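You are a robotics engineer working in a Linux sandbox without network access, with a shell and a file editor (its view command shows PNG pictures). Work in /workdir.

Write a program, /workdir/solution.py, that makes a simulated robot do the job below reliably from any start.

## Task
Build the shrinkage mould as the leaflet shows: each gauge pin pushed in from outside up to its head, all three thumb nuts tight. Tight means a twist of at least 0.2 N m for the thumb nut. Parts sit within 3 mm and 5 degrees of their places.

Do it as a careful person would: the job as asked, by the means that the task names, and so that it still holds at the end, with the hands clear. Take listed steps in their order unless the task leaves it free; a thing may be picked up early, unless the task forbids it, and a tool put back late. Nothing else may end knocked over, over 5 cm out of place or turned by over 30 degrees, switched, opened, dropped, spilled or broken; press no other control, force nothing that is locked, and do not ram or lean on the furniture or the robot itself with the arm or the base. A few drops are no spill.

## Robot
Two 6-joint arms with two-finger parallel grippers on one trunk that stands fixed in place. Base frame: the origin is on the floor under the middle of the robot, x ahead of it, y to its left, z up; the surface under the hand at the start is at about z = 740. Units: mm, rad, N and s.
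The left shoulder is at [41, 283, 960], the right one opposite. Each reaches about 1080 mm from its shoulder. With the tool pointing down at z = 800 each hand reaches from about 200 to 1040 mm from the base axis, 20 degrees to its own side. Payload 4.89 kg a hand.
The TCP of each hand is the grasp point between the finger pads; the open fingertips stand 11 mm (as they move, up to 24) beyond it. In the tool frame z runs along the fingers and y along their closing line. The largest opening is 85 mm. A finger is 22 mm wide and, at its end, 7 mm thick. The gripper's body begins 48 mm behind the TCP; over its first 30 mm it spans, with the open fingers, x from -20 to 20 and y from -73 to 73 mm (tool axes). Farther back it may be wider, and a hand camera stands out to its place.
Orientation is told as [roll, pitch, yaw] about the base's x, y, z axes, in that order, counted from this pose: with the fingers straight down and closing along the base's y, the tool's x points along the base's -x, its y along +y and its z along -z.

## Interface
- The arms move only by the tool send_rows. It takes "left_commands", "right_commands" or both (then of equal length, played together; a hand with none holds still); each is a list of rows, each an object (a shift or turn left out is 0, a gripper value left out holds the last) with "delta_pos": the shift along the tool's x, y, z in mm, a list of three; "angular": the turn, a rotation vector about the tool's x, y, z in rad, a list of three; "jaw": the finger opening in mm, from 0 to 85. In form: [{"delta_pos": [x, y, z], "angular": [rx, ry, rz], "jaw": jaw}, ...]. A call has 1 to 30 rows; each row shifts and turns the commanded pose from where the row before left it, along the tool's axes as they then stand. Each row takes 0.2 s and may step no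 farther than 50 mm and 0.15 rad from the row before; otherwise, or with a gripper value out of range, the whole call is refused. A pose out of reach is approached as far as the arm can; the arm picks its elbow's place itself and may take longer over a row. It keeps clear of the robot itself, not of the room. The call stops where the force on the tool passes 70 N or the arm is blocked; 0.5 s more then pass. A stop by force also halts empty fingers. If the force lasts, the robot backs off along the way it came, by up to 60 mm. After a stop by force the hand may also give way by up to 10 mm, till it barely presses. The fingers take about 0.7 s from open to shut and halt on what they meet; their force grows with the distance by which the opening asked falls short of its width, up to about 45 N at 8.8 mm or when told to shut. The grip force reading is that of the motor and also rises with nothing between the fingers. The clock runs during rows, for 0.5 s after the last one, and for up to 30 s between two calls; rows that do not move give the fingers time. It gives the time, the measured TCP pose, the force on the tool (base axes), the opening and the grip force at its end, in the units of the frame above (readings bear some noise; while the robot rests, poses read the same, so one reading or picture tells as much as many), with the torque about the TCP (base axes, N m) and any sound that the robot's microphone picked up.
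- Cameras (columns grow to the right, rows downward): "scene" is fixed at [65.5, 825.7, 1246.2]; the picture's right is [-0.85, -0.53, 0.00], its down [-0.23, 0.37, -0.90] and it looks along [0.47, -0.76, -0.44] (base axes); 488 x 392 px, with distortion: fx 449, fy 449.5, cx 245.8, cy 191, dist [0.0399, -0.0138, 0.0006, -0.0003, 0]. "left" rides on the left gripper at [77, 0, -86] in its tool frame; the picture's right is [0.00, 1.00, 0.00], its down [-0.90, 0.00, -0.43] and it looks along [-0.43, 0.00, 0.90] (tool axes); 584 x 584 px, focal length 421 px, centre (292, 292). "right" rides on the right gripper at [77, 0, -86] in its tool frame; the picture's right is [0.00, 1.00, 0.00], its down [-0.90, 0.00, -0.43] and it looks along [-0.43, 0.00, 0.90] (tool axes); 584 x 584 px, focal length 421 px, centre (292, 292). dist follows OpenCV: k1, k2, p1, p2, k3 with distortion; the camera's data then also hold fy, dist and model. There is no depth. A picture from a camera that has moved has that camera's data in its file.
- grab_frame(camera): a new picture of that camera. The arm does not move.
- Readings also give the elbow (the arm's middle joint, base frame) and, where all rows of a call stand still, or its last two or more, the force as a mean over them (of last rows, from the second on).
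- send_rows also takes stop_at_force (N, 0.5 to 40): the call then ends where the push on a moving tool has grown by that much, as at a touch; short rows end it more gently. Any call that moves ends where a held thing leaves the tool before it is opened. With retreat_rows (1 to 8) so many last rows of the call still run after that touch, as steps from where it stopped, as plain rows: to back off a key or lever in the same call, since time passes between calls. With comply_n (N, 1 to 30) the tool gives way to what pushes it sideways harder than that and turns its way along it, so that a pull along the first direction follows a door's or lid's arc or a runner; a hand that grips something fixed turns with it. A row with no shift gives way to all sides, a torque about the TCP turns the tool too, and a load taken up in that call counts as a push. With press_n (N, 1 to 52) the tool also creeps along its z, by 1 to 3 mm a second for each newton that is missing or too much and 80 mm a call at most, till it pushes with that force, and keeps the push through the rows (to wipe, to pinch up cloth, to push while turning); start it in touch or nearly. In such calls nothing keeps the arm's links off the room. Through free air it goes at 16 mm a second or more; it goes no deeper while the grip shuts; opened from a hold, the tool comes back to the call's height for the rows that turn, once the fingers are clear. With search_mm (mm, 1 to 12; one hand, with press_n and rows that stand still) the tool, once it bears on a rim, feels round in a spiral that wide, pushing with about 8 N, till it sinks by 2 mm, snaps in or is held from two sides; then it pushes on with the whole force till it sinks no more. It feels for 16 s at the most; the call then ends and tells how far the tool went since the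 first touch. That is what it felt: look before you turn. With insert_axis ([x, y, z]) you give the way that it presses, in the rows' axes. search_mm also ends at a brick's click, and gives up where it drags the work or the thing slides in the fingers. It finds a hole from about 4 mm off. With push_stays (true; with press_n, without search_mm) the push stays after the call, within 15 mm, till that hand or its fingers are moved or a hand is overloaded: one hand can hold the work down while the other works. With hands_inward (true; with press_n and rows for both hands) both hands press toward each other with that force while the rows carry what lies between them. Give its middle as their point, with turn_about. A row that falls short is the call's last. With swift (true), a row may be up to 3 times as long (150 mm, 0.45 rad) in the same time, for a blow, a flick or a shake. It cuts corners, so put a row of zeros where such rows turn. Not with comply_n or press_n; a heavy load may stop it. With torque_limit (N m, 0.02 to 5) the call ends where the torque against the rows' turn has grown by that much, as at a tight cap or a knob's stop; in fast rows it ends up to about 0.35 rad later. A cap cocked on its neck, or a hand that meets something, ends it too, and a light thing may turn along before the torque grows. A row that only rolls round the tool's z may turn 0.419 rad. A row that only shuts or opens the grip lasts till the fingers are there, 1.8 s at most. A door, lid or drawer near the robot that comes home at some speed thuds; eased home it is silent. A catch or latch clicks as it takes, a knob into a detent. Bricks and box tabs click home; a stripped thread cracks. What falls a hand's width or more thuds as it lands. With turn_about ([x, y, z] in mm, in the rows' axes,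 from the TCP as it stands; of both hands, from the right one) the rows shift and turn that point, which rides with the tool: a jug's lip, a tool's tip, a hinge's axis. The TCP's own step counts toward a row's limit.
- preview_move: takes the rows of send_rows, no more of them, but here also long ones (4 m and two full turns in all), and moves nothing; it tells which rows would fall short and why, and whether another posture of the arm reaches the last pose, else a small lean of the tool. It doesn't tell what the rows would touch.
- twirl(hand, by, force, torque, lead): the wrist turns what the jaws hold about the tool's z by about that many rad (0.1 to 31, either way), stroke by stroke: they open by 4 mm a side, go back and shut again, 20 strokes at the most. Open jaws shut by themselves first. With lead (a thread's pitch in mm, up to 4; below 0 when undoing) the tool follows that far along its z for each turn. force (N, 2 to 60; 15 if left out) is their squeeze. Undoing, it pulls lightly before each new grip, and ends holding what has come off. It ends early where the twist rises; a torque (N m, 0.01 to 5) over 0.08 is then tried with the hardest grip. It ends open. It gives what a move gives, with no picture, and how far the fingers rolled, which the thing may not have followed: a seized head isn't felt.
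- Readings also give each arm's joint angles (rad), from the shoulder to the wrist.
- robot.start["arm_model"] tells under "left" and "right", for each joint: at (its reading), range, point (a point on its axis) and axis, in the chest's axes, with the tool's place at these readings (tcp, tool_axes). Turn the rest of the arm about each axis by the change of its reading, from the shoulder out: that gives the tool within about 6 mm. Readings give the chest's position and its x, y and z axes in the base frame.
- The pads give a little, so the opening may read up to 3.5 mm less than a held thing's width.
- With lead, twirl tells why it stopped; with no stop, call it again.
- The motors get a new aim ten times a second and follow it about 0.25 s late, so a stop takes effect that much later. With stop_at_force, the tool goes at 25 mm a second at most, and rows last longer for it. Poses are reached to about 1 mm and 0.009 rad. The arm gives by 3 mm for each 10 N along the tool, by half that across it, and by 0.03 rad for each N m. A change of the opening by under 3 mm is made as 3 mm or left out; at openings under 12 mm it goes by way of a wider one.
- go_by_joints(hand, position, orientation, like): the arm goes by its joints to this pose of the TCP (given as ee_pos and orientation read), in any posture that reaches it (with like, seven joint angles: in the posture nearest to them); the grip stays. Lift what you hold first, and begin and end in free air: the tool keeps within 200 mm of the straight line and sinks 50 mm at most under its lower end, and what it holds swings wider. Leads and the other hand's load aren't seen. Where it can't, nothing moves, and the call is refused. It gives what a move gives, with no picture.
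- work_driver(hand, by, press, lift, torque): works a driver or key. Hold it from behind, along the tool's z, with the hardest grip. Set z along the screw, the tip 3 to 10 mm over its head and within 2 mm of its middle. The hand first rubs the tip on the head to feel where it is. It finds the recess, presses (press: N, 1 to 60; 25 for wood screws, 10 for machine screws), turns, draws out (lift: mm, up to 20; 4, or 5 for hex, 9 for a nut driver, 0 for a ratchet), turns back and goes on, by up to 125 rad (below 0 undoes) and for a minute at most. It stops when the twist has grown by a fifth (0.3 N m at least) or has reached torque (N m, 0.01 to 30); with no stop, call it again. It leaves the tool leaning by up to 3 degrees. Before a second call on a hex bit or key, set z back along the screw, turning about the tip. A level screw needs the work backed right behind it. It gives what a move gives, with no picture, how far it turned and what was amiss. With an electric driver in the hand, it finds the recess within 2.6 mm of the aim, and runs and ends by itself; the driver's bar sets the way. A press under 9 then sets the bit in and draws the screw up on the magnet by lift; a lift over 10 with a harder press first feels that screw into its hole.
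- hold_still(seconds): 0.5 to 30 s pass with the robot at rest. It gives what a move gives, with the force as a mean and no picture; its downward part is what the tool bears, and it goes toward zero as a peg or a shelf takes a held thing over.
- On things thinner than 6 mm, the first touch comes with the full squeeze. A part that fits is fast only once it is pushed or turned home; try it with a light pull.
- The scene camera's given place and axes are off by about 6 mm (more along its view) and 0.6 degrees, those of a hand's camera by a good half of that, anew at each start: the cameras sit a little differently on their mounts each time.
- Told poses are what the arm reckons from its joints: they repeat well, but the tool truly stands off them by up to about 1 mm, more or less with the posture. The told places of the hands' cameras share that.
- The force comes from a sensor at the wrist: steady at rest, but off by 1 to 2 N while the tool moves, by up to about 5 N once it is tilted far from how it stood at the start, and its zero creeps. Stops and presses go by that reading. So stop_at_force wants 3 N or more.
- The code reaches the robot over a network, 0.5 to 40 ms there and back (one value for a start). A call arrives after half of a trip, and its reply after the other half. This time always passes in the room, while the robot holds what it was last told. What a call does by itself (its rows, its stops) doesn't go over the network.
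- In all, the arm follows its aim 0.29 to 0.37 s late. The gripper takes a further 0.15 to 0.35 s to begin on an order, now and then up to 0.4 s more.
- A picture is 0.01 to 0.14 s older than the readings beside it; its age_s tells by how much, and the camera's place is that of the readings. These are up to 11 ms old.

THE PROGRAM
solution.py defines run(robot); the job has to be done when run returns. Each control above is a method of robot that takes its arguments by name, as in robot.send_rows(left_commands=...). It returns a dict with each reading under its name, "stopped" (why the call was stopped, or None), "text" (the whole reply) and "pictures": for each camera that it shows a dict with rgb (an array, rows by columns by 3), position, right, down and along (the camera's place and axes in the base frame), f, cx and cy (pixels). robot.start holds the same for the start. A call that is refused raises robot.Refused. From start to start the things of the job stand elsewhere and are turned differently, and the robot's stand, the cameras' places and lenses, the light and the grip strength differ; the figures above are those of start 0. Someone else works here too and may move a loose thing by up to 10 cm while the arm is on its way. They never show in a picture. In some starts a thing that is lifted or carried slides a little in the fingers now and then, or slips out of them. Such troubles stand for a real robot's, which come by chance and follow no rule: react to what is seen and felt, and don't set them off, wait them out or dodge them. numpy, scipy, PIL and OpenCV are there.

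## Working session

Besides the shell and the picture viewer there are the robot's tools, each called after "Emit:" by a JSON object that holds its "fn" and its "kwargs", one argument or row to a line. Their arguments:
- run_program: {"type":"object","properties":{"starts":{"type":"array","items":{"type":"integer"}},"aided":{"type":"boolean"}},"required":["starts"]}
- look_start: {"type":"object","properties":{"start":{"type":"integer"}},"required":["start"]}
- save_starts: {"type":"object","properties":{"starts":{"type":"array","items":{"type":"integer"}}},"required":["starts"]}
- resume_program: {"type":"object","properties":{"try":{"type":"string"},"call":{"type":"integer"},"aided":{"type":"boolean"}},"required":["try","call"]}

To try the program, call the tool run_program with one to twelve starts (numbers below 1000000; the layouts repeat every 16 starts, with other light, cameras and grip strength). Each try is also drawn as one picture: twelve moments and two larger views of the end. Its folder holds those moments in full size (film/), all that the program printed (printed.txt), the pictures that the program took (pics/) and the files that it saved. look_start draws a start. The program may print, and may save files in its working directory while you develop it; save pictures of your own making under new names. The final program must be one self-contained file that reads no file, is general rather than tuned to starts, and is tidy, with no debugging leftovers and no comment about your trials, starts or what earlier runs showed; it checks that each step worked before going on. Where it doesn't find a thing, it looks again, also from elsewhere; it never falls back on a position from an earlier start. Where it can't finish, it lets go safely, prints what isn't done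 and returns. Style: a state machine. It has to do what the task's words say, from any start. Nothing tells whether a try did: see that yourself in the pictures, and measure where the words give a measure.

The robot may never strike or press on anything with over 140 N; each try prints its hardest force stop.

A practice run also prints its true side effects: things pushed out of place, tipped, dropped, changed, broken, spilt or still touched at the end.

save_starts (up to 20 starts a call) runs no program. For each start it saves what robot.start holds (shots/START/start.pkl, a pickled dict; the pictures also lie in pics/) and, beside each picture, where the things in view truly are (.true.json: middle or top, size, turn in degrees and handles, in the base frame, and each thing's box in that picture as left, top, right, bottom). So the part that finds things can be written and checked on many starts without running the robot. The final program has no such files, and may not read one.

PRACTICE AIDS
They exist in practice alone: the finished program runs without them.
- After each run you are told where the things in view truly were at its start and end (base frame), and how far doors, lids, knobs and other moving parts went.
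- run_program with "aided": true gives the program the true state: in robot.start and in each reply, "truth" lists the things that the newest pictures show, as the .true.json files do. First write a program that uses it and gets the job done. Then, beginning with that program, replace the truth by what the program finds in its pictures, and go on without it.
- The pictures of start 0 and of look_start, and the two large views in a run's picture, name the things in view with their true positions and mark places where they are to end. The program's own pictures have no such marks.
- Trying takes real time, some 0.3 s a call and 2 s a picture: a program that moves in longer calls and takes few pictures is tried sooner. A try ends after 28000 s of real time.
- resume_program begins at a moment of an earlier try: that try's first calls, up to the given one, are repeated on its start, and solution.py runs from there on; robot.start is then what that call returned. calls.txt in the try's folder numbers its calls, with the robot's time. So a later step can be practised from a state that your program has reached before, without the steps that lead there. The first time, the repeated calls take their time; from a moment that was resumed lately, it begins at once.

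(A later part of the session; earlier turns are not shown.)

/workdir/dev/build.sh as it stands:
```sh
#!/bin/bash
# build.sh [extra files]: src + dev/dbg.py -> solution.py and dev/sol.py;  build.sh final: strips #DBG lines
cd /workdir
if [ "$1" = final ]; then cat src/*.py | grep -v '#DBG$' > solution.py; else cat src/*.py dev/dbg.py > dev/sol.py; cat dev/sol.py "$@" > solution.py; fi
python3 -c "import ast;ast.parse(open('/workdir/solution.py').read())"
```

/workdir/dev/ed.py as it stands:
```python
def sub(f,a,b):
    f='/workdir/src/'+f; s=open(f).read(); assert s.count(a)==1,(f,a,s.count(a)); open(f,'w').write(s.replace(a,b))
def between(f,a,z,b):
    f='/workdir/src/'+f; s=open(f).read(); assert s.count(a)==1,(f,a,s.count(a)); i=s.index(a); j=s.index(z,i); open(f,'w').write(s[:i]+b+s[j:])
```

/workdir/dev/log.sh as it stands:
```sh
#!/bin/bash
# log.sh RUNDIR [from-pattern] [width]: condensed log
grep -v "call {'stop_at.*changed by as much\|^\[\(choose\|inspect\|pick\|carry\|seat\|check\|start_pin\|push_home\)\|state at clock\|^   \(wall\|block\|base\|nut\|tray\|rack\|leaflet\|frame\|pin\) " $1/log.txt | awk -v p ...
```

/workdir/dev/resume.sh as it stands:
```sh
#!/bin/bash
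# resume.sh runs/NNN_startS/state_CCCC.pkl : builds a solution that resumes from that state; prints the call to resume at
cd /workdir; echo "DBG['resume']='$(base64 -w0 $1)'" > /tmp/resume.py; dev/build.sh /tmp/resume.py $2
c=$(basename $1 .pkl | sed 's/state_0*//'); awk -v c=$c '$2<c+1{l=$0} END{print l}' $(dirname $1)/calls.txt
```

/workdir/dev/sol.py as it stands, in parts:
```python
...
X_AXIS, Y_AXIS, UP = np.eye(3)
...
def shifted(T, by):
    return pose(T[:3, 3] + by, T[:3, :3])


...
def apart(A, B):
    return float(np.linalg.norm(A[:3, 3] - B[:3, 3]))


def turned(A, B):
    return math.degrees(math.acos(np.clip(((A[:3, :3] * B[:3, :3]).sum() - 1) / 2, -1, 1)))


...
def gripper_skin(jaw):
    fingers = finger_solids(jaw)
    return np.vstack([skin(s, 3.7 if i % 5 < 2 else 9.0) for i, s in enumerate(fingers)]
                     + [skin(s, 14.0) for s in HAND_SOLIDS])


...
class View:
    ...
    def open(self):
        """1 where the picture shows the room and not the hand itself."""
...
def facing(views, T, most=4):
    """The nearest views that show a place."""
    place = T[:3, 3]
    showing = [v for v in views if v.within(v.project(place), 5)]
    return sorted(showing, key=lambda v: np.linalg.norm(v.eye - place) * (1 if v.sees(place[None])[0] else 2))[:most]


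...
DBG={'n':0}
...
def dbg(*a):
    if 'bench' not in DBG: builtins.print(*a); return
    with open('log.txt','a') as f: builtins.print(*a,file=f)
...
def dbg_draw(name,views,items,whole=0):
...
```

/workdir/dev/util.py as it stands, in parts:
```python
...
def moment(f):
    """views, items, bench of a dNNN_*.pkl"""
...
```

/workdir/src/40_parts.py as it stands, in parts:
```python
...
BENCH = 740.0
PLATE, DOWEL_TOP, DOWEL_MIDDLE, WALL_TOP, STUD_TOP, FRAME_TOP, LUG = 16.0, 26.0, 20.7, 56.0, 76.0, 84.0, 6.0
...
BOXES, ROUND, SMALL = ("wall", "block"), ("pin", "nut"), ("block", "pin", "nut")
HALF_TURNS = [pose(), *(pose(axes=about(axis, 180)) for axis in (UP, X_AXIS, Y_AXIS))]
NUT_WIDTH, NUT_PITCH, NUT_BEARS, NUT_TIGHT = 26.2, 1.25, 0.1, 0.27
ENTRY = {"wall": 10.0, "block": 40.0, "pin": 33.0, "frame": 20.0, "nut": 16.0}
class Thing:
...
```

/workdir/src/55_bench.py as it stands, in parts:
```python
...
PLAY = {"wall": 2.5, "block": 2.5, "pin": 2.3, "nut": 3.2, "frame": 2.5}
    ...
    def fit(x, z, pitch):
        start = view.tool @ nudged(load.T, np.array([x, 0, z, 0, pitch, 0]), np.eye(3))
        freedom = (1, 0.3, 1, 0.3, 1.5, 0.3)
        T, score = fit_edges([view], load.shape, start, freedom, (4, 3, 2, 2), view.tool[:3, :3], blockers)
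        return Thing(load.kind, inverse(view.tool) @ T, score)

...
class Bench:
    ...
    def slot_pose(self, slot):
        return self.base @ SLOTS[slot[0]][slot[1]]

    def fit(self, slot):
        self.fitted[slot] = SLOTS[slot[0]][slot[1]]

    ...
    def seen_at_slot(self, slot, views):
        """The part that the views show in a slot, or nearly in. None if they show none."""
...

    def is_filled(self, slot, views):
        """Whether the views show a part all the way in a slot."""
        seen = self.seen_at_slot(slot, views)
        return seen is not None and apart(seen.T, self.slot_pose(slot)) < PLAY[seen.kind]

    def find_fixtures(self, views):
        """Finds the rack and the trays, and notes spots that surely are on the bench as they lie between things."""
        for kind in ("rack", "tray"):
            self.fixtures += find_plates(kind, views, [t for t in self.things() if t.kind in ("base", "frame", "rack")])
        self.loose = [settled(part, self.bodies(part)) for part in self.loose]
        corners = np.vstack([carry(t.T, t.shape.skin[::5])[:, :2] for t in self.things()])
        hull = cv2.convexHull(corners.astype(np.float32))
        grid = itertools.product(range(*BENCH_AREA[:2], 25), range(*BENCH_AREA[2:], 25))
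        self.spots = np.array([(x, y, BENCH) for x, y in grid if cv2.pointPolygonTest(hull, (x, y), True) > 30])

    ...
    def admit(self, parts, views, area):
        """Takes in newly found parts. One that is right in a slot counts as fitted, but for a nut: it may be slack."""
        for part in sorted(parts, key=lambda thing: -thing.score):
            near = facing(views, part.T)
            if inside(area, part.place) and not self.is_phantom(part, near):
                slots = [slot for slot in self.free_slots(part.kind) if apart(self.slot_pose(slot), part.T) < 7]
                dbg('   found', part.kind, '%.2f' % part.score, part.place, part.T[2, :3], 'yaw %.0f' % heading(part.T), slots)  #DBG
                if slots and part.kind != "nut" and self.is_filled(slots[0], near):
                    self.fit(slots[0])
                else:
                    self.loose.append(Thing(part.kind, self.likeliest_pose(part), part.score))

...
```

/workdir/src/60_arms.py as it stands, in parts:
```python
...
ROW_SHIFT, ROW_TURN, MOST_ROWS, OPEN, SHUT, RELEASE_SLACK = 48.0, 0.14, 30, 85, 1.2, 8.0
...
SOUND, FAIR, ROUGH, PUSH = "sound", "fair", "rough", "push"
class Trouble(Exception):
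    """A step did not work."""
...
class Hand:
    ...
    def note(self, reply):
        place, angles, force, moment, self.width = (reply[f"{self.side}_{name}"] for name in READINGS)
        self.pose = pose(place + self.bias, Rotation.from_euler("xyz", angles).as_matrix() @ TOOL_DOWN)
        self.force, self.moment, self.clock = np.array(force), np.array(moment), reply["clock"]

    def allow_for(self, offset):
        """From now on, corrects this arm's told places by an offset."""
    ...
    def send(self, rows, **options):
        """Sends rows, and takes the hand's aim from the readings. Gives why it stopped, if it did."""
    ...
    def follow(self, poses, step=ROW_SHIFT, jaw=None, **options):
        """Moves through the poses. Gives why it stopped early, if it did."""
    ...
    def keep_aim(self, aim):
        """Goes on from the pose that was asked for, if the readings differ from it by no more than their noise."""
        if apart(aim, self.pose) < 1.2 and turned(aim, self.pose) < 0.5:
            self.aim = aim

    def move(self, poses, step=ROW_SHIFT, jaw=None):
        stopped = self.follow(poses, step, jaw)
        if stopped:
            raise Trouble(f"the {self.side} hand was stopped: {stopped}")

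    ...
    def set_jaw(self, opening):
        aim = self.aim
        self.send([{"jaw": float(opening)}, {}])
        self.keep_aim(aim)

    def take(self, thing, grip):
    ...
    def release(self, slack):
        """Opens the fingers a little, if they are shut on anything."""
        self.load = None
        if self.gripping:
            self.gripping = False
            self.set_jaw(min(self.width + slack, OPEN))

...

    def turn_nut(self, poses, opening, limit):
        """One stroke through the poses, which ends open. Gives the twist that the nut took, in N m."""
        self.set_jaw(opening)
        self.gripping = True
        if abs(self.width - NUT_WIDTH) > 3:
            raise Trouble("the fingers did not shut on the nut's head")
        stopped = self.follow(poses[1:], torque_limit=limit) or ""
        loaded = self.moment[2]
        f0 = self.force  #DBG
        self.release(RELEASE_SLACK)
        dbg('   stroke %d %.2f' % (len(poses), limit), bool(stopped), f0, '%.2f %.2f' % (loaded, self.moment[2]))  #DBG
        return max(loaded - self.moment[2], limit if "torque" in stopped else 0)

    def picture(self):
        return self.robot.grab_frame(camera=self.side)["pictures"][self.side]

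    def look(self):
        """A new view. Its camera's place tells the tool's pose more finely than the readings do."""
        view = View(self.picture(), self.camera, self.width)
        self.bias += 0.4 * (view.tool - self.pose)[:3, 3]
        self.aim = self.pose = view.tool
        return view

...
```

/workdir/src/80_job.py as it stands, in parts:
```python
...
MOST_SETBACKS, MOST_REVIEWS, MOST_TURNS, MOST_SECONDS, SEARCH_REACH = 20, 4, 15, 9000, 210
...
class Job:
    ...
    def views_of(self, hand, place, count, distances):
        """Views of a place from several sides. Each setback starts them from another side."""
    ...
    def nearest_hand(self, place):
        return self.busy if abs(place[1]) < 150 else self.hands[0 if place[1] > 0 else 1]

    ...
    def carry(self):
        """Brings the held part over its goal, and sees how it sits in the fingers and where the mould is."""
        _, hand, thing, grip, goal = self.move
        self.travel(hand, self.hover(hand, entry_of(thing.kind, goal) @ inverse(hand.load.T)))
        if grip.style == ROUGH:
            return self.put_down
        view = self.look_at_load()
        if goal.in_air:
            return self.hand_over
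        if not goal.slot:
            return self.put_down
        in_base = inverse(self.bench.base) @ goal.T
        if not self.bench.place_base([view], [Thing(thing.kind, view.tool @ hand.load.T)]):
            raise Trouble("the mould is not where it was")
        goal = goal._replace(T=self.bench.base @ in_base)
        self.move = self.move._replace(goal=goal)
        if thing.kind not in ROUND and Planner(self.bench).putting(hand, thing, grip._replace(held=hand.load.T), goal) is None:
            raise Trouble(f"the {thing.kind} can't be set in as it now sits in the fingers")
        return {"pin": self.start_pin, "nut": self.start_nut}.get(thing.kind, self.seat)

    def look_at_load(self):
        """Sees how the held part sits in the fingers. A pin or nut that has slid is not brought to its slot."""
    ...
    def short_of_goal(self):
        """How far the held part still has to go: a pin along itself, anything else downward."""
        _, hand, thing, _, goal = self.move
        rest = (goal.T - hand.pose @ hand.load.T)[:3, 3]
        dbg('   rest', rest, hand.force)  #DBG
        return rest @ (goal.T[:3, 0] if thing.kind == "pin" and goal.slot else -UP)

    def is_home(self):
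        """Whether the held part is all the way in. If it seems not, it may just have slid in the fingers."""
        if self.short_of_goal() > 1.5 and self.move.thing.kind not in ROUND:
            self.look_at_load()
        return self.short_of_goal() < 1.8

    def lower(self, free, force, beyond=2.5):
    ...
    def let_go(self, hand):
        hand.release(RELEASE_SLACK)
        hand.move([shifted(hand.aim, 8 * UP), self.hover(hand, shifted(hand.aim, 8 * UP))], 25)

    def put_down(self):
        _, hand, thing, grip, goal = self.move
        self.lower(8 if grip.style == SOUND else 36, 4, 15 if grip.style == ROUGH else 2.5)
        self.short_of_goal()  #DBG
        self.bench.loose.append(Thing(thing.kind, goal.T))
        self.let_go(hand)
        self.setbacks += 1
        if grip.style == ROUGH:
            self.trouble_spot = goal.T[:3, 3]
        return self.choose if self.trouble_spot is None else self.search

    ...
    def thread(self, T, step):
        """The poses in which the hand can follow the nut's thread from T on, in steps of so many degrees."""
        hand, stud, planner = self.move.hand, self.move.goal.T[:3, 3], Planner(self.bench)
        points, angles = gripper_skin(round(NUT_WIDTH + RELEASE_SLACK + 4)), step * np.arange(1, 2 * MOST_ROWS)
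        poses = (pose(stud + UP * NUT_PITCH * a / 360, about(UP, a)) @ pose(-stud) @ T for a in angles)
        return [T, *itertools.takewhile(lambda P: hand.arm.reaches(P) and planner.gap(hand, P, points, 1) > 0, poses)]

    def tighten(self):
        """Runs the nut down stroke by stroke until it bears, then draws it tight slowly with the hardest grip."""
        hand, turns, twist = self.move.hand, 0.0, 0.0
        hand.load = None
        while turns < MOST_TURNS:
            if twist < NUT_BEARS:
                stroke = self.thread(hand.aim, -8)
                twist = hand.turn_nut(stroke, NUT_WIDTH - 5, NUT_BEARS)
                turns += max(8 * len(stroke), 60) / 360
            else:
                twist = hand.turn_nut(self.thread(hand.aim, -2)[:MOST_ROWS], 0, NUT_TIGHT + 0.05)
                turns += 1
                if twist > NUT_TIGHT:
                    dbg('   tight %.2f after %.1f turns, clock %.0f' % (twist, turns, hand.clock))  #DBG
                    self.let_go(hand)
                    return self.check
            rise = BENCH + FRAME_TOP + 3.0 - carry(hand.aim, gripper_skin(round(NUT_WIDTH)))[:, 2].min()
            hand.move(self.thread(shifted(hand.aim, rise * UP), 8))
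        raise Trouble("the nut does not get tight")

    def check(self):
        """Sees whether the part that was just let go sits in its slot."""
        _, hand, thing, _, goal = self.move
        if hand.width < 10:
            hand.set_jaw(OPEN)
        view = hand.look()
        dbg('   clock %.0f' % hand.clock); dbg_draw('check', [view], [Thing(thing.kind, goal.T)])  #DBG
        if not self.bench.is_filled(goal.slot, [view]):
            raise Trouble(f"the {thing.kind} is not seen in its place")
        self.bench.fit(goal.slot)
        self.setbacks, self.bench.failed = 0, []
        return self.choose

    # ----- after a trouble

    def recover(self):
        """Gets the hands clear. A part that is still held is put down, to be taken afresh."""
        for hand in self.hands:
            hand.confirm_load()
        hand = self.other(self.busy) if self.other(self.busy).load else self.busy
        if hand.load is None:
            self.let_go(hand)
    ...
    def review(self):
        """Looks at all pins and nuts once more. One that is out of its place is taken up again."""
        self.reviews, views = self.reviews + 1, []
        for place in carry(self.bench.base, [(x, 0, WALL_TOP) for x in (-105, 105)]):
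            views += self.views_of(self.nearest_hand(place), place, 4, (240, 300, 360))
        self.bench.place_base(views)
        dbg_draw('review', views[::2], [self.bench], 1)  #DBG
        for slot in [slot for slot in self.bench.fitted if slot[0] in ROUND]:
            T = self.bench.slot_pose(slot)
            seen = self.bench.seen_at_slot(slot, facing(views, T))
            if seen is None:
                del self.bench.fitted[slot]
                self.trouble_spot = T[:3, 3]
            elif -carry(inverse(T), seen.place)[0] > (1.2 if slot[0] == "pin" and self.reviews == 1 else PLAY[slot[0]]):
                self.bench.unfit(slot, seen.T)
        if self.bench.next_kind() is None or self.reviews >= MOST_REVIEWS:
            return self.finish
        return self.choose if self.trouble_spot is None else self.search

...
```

View /tmp/v.png

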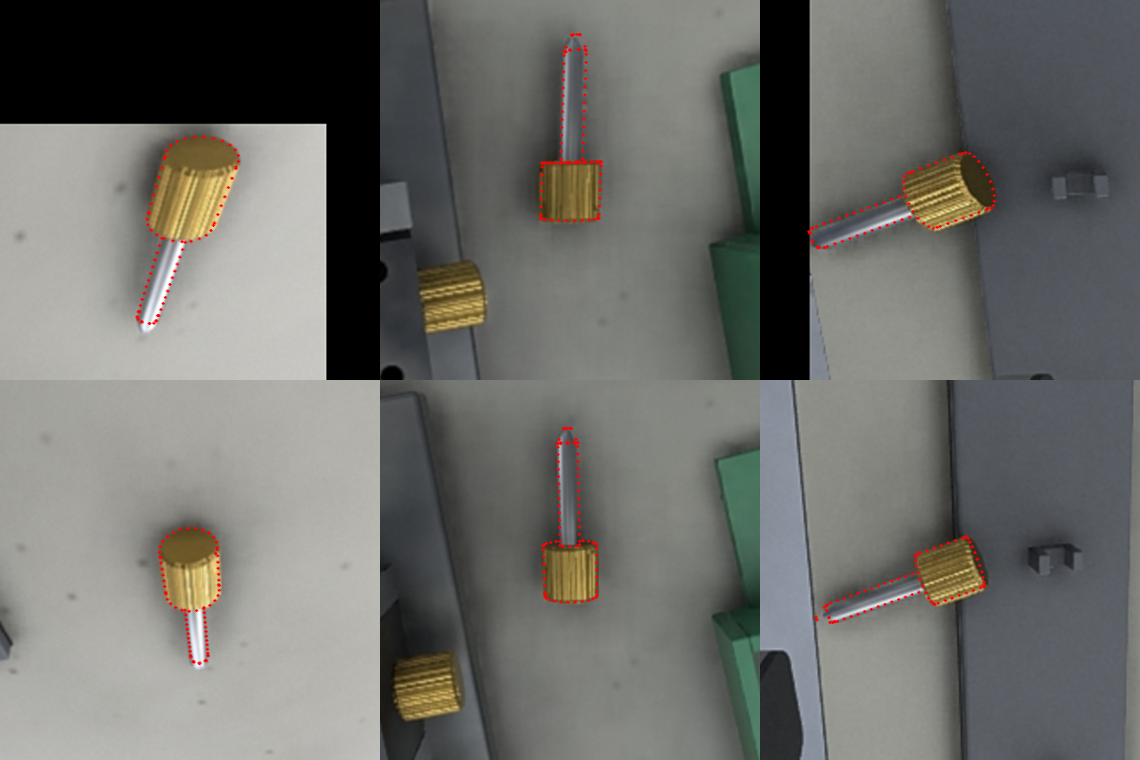

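```bash
cd /workdir && cat > /tmp/e4.py <<'EOF'
import sys; sys.path.insert(0,'dev')
from ed import sub, between
sub('60_arms.py','''        aim = self.aim
        self.send([{"jaw": float(opening)}, {}])
        self.keep_aim(aim)
''','''        aim = self.aim
        if not self.send([{"jaw": float(opening)}, {}]):
            self.aim = aim
''')
between('60_arms.py','    def turn_nut(','    def picture(','''    def turn_nut(self, poses, opening, twist):
        """One stroke through the poses, which ends open. Tells whether the nut stood up to this twist, in N m."""
        free = self.moment[2]
        self.set_jaw(opening)
        self.gripping = True
        if abs(self.width - NUT_WIDTH) > 3:
            raise Trouble("the fingers did not shut on the nut's head")
        f0, m0 = self.force, self.moment[2]  #DBG
        stopped = self.follow(poses[1:], torque_limit=twist + np.clip(free - self.moment[2], 0, 0.15))
        if not stopped:
            self.aim = poses[-1]
        dbg('   stroke %d %.2f' % (len(poses), twist), bool(stopped), f0, self.force, '%.2f %.2f %.2f' % (free, m0, self.moment[2]), self.grasp)  #DBG
        self.release(RELEASE_SLACK)
        return "torque" in (stopped or "")

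''')
sub('60_arms.py','''        self.force, self.moment, self.clock = np.array(force), np.array(moment), reply["clock"]
''','''        self.force, self.moment, self.clock = np.array(force), np.array(moment), reply["clock"]
        self.grasp = reply[f"{self.side}_grasp_force"]  #DBG
''')
between('80_job.py','    def tighten(','    def check(','''    def tighten(self):
        """Runs the nut down stroke by stroke until it bears, then draws it tight slowly with the hardest grip.
        Where the fingers slip short of the twist asked, a smaller one is asked next, down to the least that will do."""
        hand, twists, turns = self.move.hand, list(NUT_TIGHT), 0.0
        rise = BENCH + FRAME_TOP + 3.0 - carry(hand.aim, gripper_skin(round(NUT_WIDTH)))[:, 2].min()
        arc = self.thread(self.thread(shifted(hand.aim, rise * UP), 8)[-1], -8)
        hand.load, stroke = None, self.thread(hand.aim, -8)
        while turns < MOST_TURNS and twists:
            turns += max(8 * len(stroke), 60) / 360
            if hand.turn_nut(stroke, NUT_WIDTH - 5, NUT_BEARS):
                self.wind_back(arc)
                if hand.turn_nut(self.thread(arc[0], -1), 0, twists.pop(0)):
                    dbg('   tight after %.1f turns, clock %.0f' % (turns, hand.clock))  #DBG
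                    self.let_go(hand)
                    return self.check
            else:
                twists = list(NUT_TIGHT)
            stroke = self.wind_back(arc)
        raise Trouble("the nut does not get tight")

    def wind_back(self, arc):
        """Takes the open fingers back round the nut to the start of an arc. Gives that arc."""
        hand = self.move.hand
        hand.move(arc[int(np.argmin([turned(T, hand.aim) for T in arc]))::-1])
        if apart(hand.aim, arc[0]) > 1.2:
            hand.move(arc[:1])
        return arc

''')
sub('40_parts.py','NUT_WIDTH, NUT_PITCH, NUT_BEARS, NUT_TIGHT = 26.2, 1.25, 0.1, 0.27','NUT_WIDTH, NUT_PITCH, NUT_BEARS, NUT_TIGHT = 26.2, 1.25, 0.1, (0.32, 0.28, 0.25, 0.23, 0.23)')
between('80_job.py','    def check(','    # ----- after a trouble','''    def seen_at(self, slot, views):
        """The part in a slot, or nearly in. Where these views don't show it right in, further ones are taken."""
        T = self.bench.slot_pose(slot)
        seen = self.bench.seen_at_slot(slot, views)
        if not self.bench.is_right_in(seen, slot):
            views = self.views_of(self.nearest_hand(T[:3, 3]), T[:3, 3], 3, (220, 280, 340))
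            seen = self.bench.seen_at_slot(slot, views)
        return seen

    def check(self):
        """Sees whether the part that was just let go sits in its slot."""
        _, hand, thing, _, goal = self.move
        if hand.width < 10:
            hand.set_jaw(OPEN)
        view = hand.look()
        dbg('   clock %.0f' % hand.clock); dbg_draw('check', [view], [Thing(thing.kind, goal.T)])  #DBG
        if not self.bench.is_right_in(self.seen_at(goal.slot, [view]), goal.slot):
            self.trouble_spot = goal.T[:3, 3]
            raise Trouble(f"the {thing.kind} is not seen in its place")
        self.bench.fit(goal.slot)
        self.setbacks, self.bench.failed = 0, []
        return self.choose

''')
sub('80_job.py','seen = self.bench.seen_at_slot(slot, facing(views, T))','seen = self.seen_at(slot, facing(views, T))')
between('55_bench.py','    def is_filled(','    def find_fixtures(','''    def is_right_in(self, seen, slot):
        return seen is not None and apart(seen.T, self.slot_pose(slot)) < PLAY[seen.kind]

''')
sub('55_bench.py','self.is_filled(slots[0], near)','self.is_right_in(self.seen_at_slot(slots[0], near), slots[0])')
sub('80_job.py','''        self.bench.loose.append(Thing(thing.kind, goal.T))
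        self.let_go(hand)
        self.setbacks += 1
        if grip.style == ROUGH:
            self.trouble_spot = goal.T[:3, 3]
''','''        if grip.style == ROUGH:
            self.trouble_spot = goal.T[:3, 3]
        else:
            self.bench.loose.append(Thing(thing.kind, goal.T))
        self.let_go(hand)
        self.setbacks += 1
''')
sub('80_job.py','''        if self.short_of_goal() > 1.5 and self.move.thing.kind not in ROUND:
            self.look_at_load()
        return self.short_of_goal() < 1.8
''','''        if self.move.thing.kind == "pin":
            return self.short_of_goal() < 1.8
        if self.short_of_goal() > 2.2:
            self.look_at_load()
        return self.short_of_goal() < 2.5
''')
EOF
python3 /tmp/e4.py; dev/build.sh; grep -n "is_filled\|keep_aim" src/*.py; sed -n '/^def rough_grips_for/,/^class Planner/p' src/70_planning.py
```

```text
src/60_arms.py:130:            self.keep_aim(batch[-1][1])
src/60_arms.py:135:    def keep_aim(self, aim):
def rough_grips_for(thing):
    """Grabs at a thing from straight above, whichever way it lies."""
    points, grips = carry(thing.T, thing.shape.skin) - thing.place, []
    depths = [depth for depth in (14, 9, 5, 2, -4, -11) if 6 - points[:, 2].max() < depth < 3 - points[:, 2].min()]
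    step, least = (15, 40) if thing.kind == "wall" else (4, 15)
    for tool in (tool_pose(thing.place, heading(thing.T) + yaw) for yaw in np.arange(0, 360, 7.5)):
        span = points @ tool[:3, 1]
        width, middle = min(np.ptp(span), least), (span.max() + span.min()) / 2
        for aside, depth, slack in itertools.product(range(-2, 3), depths, (10, 4)) if np.ptp(span) < 62 else ():
            held = inverse(tool @ pose((step * aside, middle, depth - fingertip(width)))) @ thing.T
            cost = 12 + np.ptp(span) / 15 + 2 * abs(aside) + (14 - depth) / 3 + (10 - slack) / 6
            grips.append(Grip(cost, held, width, np.ptp(span) + slack, ROUGH))
    return sorted(grips, key=lambda grip: grip.cost)


def pushes_for(thing, way):
    """The poses from which the shut fingers can push a thing along a level line through its middle."""
    own, heights = bodies_of([thing]), carry(thing.T, thing.shape.skin)[:, 2]
    for rise, spin in itertools.product((2.5, 6, 12, 22), (0, 180, 90, 270)):
        if rise < np.ptp(heights) - 4:
            place = np.r_[thing.place[:2], heights.min() + rise + fingertip(0)]
            tool = tool_pose(place, math.degrees(math.atan2(way[1], way[0])) + spin)
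            while (gap := own.clearance(carry(tool, gripper_skin(0)), PUSH_GAP)) < PUSH_GAP:
                tool = shifted(tool, -way * (PUSH_GAP + 0.5 - gap))
            yield Grip(rise / 5 + spin % 180 / 90, inverse(tool) @ thing.T, 0.0, 0.0, PUSH)


def way_in(tool):
    """The steepest line along which the open fingers can be brought round a thing, pointing up."""
    return unit(UP - tool[2, 1] * tool[:3, 1])


def lifted(T, points, level):
    """The pose, raised as far as it takes to bring all these points of it above a level."""
    return shifted(T, UP * max(0.0, level - carry(T, points)[:, 2].min()))


def entry_of(kind, goal):
    """The pose from which a part goes straight to its goal, if not from above."""
    return goal.T @ pose((-ENTRY["pin"] - 6, 0, 0)) if kind == "pin" and goal.slot else goal.T


def rolled_for(grip, T):
    """A lying round part's pose, rolled about its axis so that the tool that holds it points down."""
    roll = math.atan2(-T[2, 2], -T[2, 1]) - math.atan2(grip.held[2, 2], grip.held[2, 1])
    return T @ pose(axes=turn(roll * X_AXIS))


def plan_move(bench, hands, things):
    """The best next move for any of these things: into its slot or, failing that, toward a handier pose."""
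    for plan in (Planner.into_slot, Planner.onto_its_foot, Planner.into_other_hand, Planner.into_the_open,
                 Planner.grabbed_out, Planner.pushed_free):
        best = None
        for thing in things:
            if plan is Planner.into_slot or not bench.started_slot(thing):
                best = plan(Planner(bench, thing), hands, thing, best.cost if best else np.inf) or best
        if best:
            return best
    return None


def plan_room(bench, hands, strays):
    """A move that takes a fitted wall out again, where a fallen one lies too close to it to be taken."""
    for slot in [slot for slot in bench.fitted if slot[0] == "wall" and strays and bench.next_kind() == "wall"]:
        T = bench.slot_pose(slot)
        if bodies_of(strays).clearance(carry(T, SHAPES["wall"].skin), FINGER_ROOM) < FINGER_ROOM:
            wall = bench.unfit(slot, T)
            move = plan_move(bench, hands, [wall])
            if move and move.grip.style in (SOUND, FAIR):
                return move
            bench.forget(wall)
            bench.fit(slot)
    return None


class Planner:
```

```bash
cd /workdir && dev/resume.sh runs/011_start31/state_1163.pkl
```

```text
561 1163.5 s send_rows
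```

Emit:
{"fn": "resume_program", "kwargs": {
  "try": "011_start31",
  "call": 561
}}

```text
start 31: the program ran to its end; ended at 1859 s after 250 calls; force stops 0; side effects: none; picture: runs/013_start31/film.png
truly, at the start (base frame, mm): mould base middle [643.0, -51.0, 778.0], turned -90.0 degrees; mould wall middle [567.0, -335.0, 760.0], turned -95.0 degrees; mould wall middle [657.0, -388.0, 768.0], turned -95.0 degrees; mould wall middle [737.0, -330.0, 768.0], turned -94.0 degrees; mould wall middle [767.0, -301.0, 768.0], turned -94.0 degrees; end block middle [807.0, -147.0, 760.0], turned 81.0 degrees; gauge pin middle [644.0, 435.0, 748.0], turned -93.0 degrees; end block middle [457.0, -31.0, 760.0], turned 137.0 degrees; gauge pin middle [510.0, 215.0, 748.0], turned 101.0 degrees; end block middle [579.0, -204.0, 760.0], turned -94.0 degrees; gauge pin middle [436.0, 174.0, 750.0], turned -172.0 degrees; end block middle [835.0, -365.0, 760.0], turned -1.0 degrees; gauge pin middle [449.0, -217.0, 748.0], turned -120.0 degrees; end block middle [537.0, -564.0, 760.0], turned -119.0 degrees; end block middle [473.0, -578.0, 760.0], turned -43.0 degrees; gauge pin middle [502.0, -312.0, 756.0], turned 77.0 degrees
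truly, at the end (base frame, mm): mould base middle [643.0, -51.0, 778.0], turned -90.0 degrees; mould wall middle [568.0, -51.0, 776.0], turned 90.0 degrees; mould wall middle [618.0, -51.0, 776.0], turned 90.0 degrees; mould wall middle [718.0, -51.0, 776.0], turned -90.0 degrees; mould wall middle [668.0, -51.0, 776.0], turned 90.0 degrees; end block middle [693.0, -140.0, 776.0], turned 90.0 degrees; gauge pin middle [643.0, 39.0, 776.0], turned 90.0 degrees; end block middle [593.0, 37.0, 776.0], turned 90.0 degrees; gauge pin middle [693.0, 40.0, 776.0], turned 91.0 degrees; end block middle [594.0, -140.0, 776.0], turned -90.0 degrees; gauge pin middle [593.0, 39.0, 776.0], turned 90.0 degrees; end block middle [644.0, -140.0, 776.0], turned -90.0 degrees; end block middle [643.0, 38.0, 776.0], turned -90.0 degrees; gauge pin middle [693.0, -142.0, 776.0], turned -90.0 degrees; end block middle [693.0, 38.0, 776.0], turned -90.0 degrees; filling frame middle [643.0, -52.0, 810.0], turned -90.0 degrees
The mould is built.
```

```bash
cd /workdir; dev/log.sh runs/013_start31 MOVE 150 | grep "stroke\|tight\|filled\|pushed\|call" | sed 's/; the commanded pose is now the measured one//; s/  */ /g'
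```

```text
[tighten]
 stroke 13 0.10 False [-0.6 2.6 -0.7] [-3.3 -0.1 -3. ] 0.02 0.00 0.01 22.5
 stroke 42 0.10 False [-0.2 -1. -1.6] [-5.9 1. -3. ] 0.00 0.00 0.04 16.5
 stroke 42 0.10 False [-2.6 -3.1 -0.9] [ 1. -4.2 -1.5] 0.01 0.04 0.02 18.0
 stroke 42 0.10 False [ 0.8 -3.5 -1.7] [ 0.5 -4.4 -2.6] -0.01 0.02 0.01 17.0
 stroke 42 0.10 False [ 0.8 -3.2 -0.5] [ 0.5 -0.9 -3.9] 0.00 0.03 0.00 17.7
 stroke 42 0.10 False [ 0.2 -1.1 -1.5] [ 0.5 -1.4 -3.5] 0.01 0.00 -0.02 17.2
 stroke 42 0.10 False [ 0.2 -0.7 -1.8] [ 0.3 -1.6 -3.5] 0.01 0.02 -0.01 17.1
 call {'torque_limit': np.float64(0.1)} stopped in row 15 (left hand): the torque grew by the amount asked; the commanded pose is now the measured o
 stroke 42 0.10 True [ 0.5 -1.1 -1.5] [ 1.4 0.3 -1.5] 0.00 0.03 -0.11 17.6
 stroke 60 0.32 False [-1.1 -3.5 -1.1] [-5.4 -0.3 -0.5] 0.00 -0.02 0.21 22.9
 call {'torque_limit': np.float64(0.1)} stopped in row 2 (left hand): the torque grew by the amount asked; the commanded pose is now the measured on
 stroke 42 0.10 True [ 1.4 -3.3 -1.2] [ 0.7 -0.7 -1.2] 0.00 0.05 -0.07 22.9
 stroke 60 0.28 False [-1. -2.9 -1.7] [-5.5 0. -2. ] 0.01 0.04 0.22 23.0
 call {'torque_limit': np.float64(0.1)} stopped in row 2 (left hand): the torque grew by the amount asked; the commanded pose is now the measured on
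 stroke 42 0.10 True [-1.5 -3. -1.2] [-0.1 -1.1 -1.1] 0.00 0.04 -0.05 20.5
 call {'torque_limit': np.float64(0.26)} stopped in row 27 (left hand): the torque grew by the amount asked; the commanded pose is now the measured 
 stroke 60 0.25 True [-1.4 -3.8 -1.3] [-0.2 -0.8 -1.1] 0.00 -0.01 0.00 22.6
 tight after 8.7 turns, clock 1426
@d004 filled? ('nut', 0) 0.87 [-1.43 -0.86 -0.62] [0.54 0.87 0.33 0.19 0.11]
[tighten]
 stroke 15 0.10 False [ 0.3 -0.8 0.3] [ 0.7 -0.4 0.4] 0.00 0.00 0.02 22.4
 stroke 42 0.10 False [0.9 4.8 1.4] [0.6 5.9 0.9] 0.00 -0.01 0.01 18.4
 stroke 42 0.10 False [0. 1.9 2.7] [0.7 2.2 1.2] 0.01 0.03 0.04 17.6
 stroke 42 0.10 False [0.7 3.5 1.1] [-2. 2.7 1.1] 0.00 0.00 0.04 17.9
 stroke 42 0.10 False [0.5 2.6 0.8] [0.1 1.9 0.8] 0.00 0.03 0.05 17.1
 stroke 42 0.10 False [0.3 2.7 0.9] [-3.1 -1. 0.8] 0.01 0.03 0.03 17.5
 stroke 42 0.10 False [0.5 5. 0.9] [0.5 5.1 1. ] -0.01 0.03 0.05 17.4
 call {'torque_limit': np.float64(0.1)} stopped in row 27 (right hand): the torque grew by the amount asked; the commanded pose is now the measured 
 stroke 42 0.10 True [0.5 5. 0.7] [ 1.4 -0.9 0.6] -0.01 0.03 -0.15 17.6
 stroke 60 0.32 False [-0.3 1.6 1.7] [0.5 2. 0.9] 0.00 0.02 0.24 23.1
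 call {'torque_limit': np.float64(0.1)} stopped in row 2 (right hand): the torque grew by the amount asked; the commanded pose is now the measured o
 stroke 42 0.10 True [0.9 2.1 0.8] [0.9 0.1 1. ] 0.01 0.03 0.01 18.4
 stroke 60 0.28 False [0.3 2.9 0.5] [ 0.1 -0.8 1. ] 0.00 0.05 0.22 22.6
 call {'torque_limit': np.float64(0.1)} stopped in row 2 (right hand): the torque grew by the amount asked; the commanded pose is now the measured o
 stroke 42 0.10 True [0.6 5. 1. ] [ 0.2 -0.4 0.9] -0.02 0.05 0.02 17.8
 stroke 60 0.25 False [0.2 2.5 0.8] [ 0.4 -1.4 0.9] 0.01 0.04 0.15 22.6
 call {'torque_limit': np.float64(0.1)} stopped in row 2 (right hand): the torque grew by the amount asked; the commanded pose is now the measured o
 stroke 42 0.10 True [-0.2 4.5 2.7] [ 0.1 -0.5 1.1] 0.01 0.14 -0.02 18.6
 call {'torque_limit': np.float64(0.23)} stopped in row 3 (right hand): the torque grew by the amount asked; the commanded pose is now the measured 
 stroke 60 0.23 True [-0.2 2.3 1.7] [0.6 0.2 1. ] 0.00 0.00 -0.02 22.6
 tight after 9.7 turns, clock 1749
@d011 filled? ('nut', 2) 0.79 [-1.06 -0.54 -0.64] [0.62 0.79 0.18 0.1 0.09]
@d012 filled? ('pin', 0) 0.73 [-1.57 0.19 -0.01] [0.73 0.73 0.26 0.27 0.18]
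 filled? ('pin', 5) 0.79 [-0.49 0.82 -0.01] [0.79 0.34 0.24 0.22 0.15]
 filled? ('pin', 1) 0.71 [-0.46 0.26 0.02] [0.71 0.59 0.24 0.24 0.14]
 filled? ('pin', 3) 0.71 [-0.73 -0.77 0.02] [0.71 0.62 0.17 0.16 0.11]
 filled? ('pin', 4) 0.70 [-0.78 0.25 -0. ] [0.7 0.7 0.21 0.2 0.14]
 filled? ('pin', 2) 0.73 [-1.16 -0.25 0.01] [0.73 0.73 0.26 0.23 0.15]
 filled? ('nut', 1) 0.77 [-1.46 -0.69 -0.42] [0.72 0.77 0.26 0.1 0.12]
 filled? ('nut', 0) 0.84 [-0.24 -0.07 -0.47] [0.84 0.84 0.1 0.07 0.08]
 filled? ('nut', 2) 0.79 [-0.95 -0.3 -0.6 ] [0.79 0.75 0.17 0.08 0.13]
 pushed 5.1 of 2.1 [0.5 8. 2.6]
@d014 filled? ('pin', 0) 0.84 [-0.77 0.03 0.01] [0.84 0.36 0.36 0.2 0.14]
@d015 filled? ('pin', 5) 0.80 [-0.63 0.84 -0.05] [0.8 0.8 0.23 0.21 0.15]
 filled? ('pin', 1) 0.69 [-0.54 0.3 0.01] [0.69 0.38 0.23 0.25 0.14]
 filled? ('pin', 3) 0.72 [-0.87 -0.7 0.03] [0.71 0.72 0.21 0.18 0.11]
 filled? ('pin', 4) 0.73 [-0.72 -0.46 -0.03] [0.73 0.73 0.2 0.2 0.14]
 filled? ('pin', 2) 0.70 [-0.98 -0.29 0.01] [0.7 0.64 0.27 0.26 0.17]
 filled? ('nut', 1) 0.80 [-1.44 -0.67 -0.33] [0.6 0.8 0.19 0.13 0.07]
 filled? ('nut', 0) 0.84 [-0.15 0.04 -0.49] [0.84 0.83 0.15 0.12 0.12]
 filled? ('nut', 2) 0.79 [-0.6 -0.43 -0.61] [0.79 0.78 0.55 0.07 0.16]
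 filled? ('pin', 0) 0.71 [-0.49 0.19 0.03] [0.71 0.62 0.25 0.22 0.15]
```

```bash
cd /workdir && cat > /tmp/e5.py <<'EOF'
import sys; sys.path.insert(0,'dev')
from ed import sub, between
sub('40_parts.py','NUT_WIDTH, NUT_PITCH, NUT_BEARS, NUT_TIGHT = 26.2, 1.25, 0.1, (0.32, 0.28, 0.25, 0.23, 0.23)','''NUT_WIDTH, NUT_PITCH, NUT_BEARS = 26.2, 1.25, 0.1
NUT_PROOFS = ((1, 0.32), (6, 0.45), (1, 0.27), (1, 0.24), (2, 0.23), (3, 0.23))  # degrees a row, and N m to reach''')
between('80_job.py','    def tighten(','    def wind_back(','''    def tighten(self):
        """Runs the nut down stroke by stroke until it bears, then draws it tight with the hardest grip.
        Where the fingers slip short of the twist asked, the next proof is tried. Each asks for more than is needed."""
        hand, proofs, turns = self.move.hand, list(NUT_PROOFS), 0.0
        rise = BENCH + FRAME_TOP + 3.0 - carry(hand.aim, gripper_skin(round(NUT_WIDTH)))[:, 2].min()
        arc = self.thread(self.thread(shifted(hand.aim, rise * UP), 8)[-1], -8)
        hand.load, stroke = None, self.thread(hand.aim, -8)
        while turns < MOST_TURNS and proofs:
            turns += max(8 * len(stroke), 60) / 360
            if hand.turn_nut(stroke, NUT_WIDTH - 5, NUT_BEARS):
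                step, twist = proofs.pop(0)
                self.wind_back(arc)
                if hand.turn_nut(self.thread(arc[0], -step)[:120 // step], 0, twist):
                    dbg('   tight after %.1f turns, clock %.0f' % (turns, hand.clock))  #DBG
                    self.let_go(hand)
                    return self.check
            else:
                proofs = list(NUT_PROOFS)
            stroke = self.wind_back(arc)
        raise Trouble("the nut does not get tight")

''')
sub('60_arms.py','torque_limit=twist + np.clip(free - self.moment[2], 0, 0.15))','torque_limit=twist + float(np.clip(free - self.moment[2], 0, 0.15)))')
EOF
python3 /tmp/e5.py; dev/build.sh dev/stress.py; tail -3 solution.py
```

```text
        return [{'jaw':0.0},{}]
    return rows
DBG['drop']=dict(wall=.4,block=.3,pin=.3,nut=.35,frame=.7)
```

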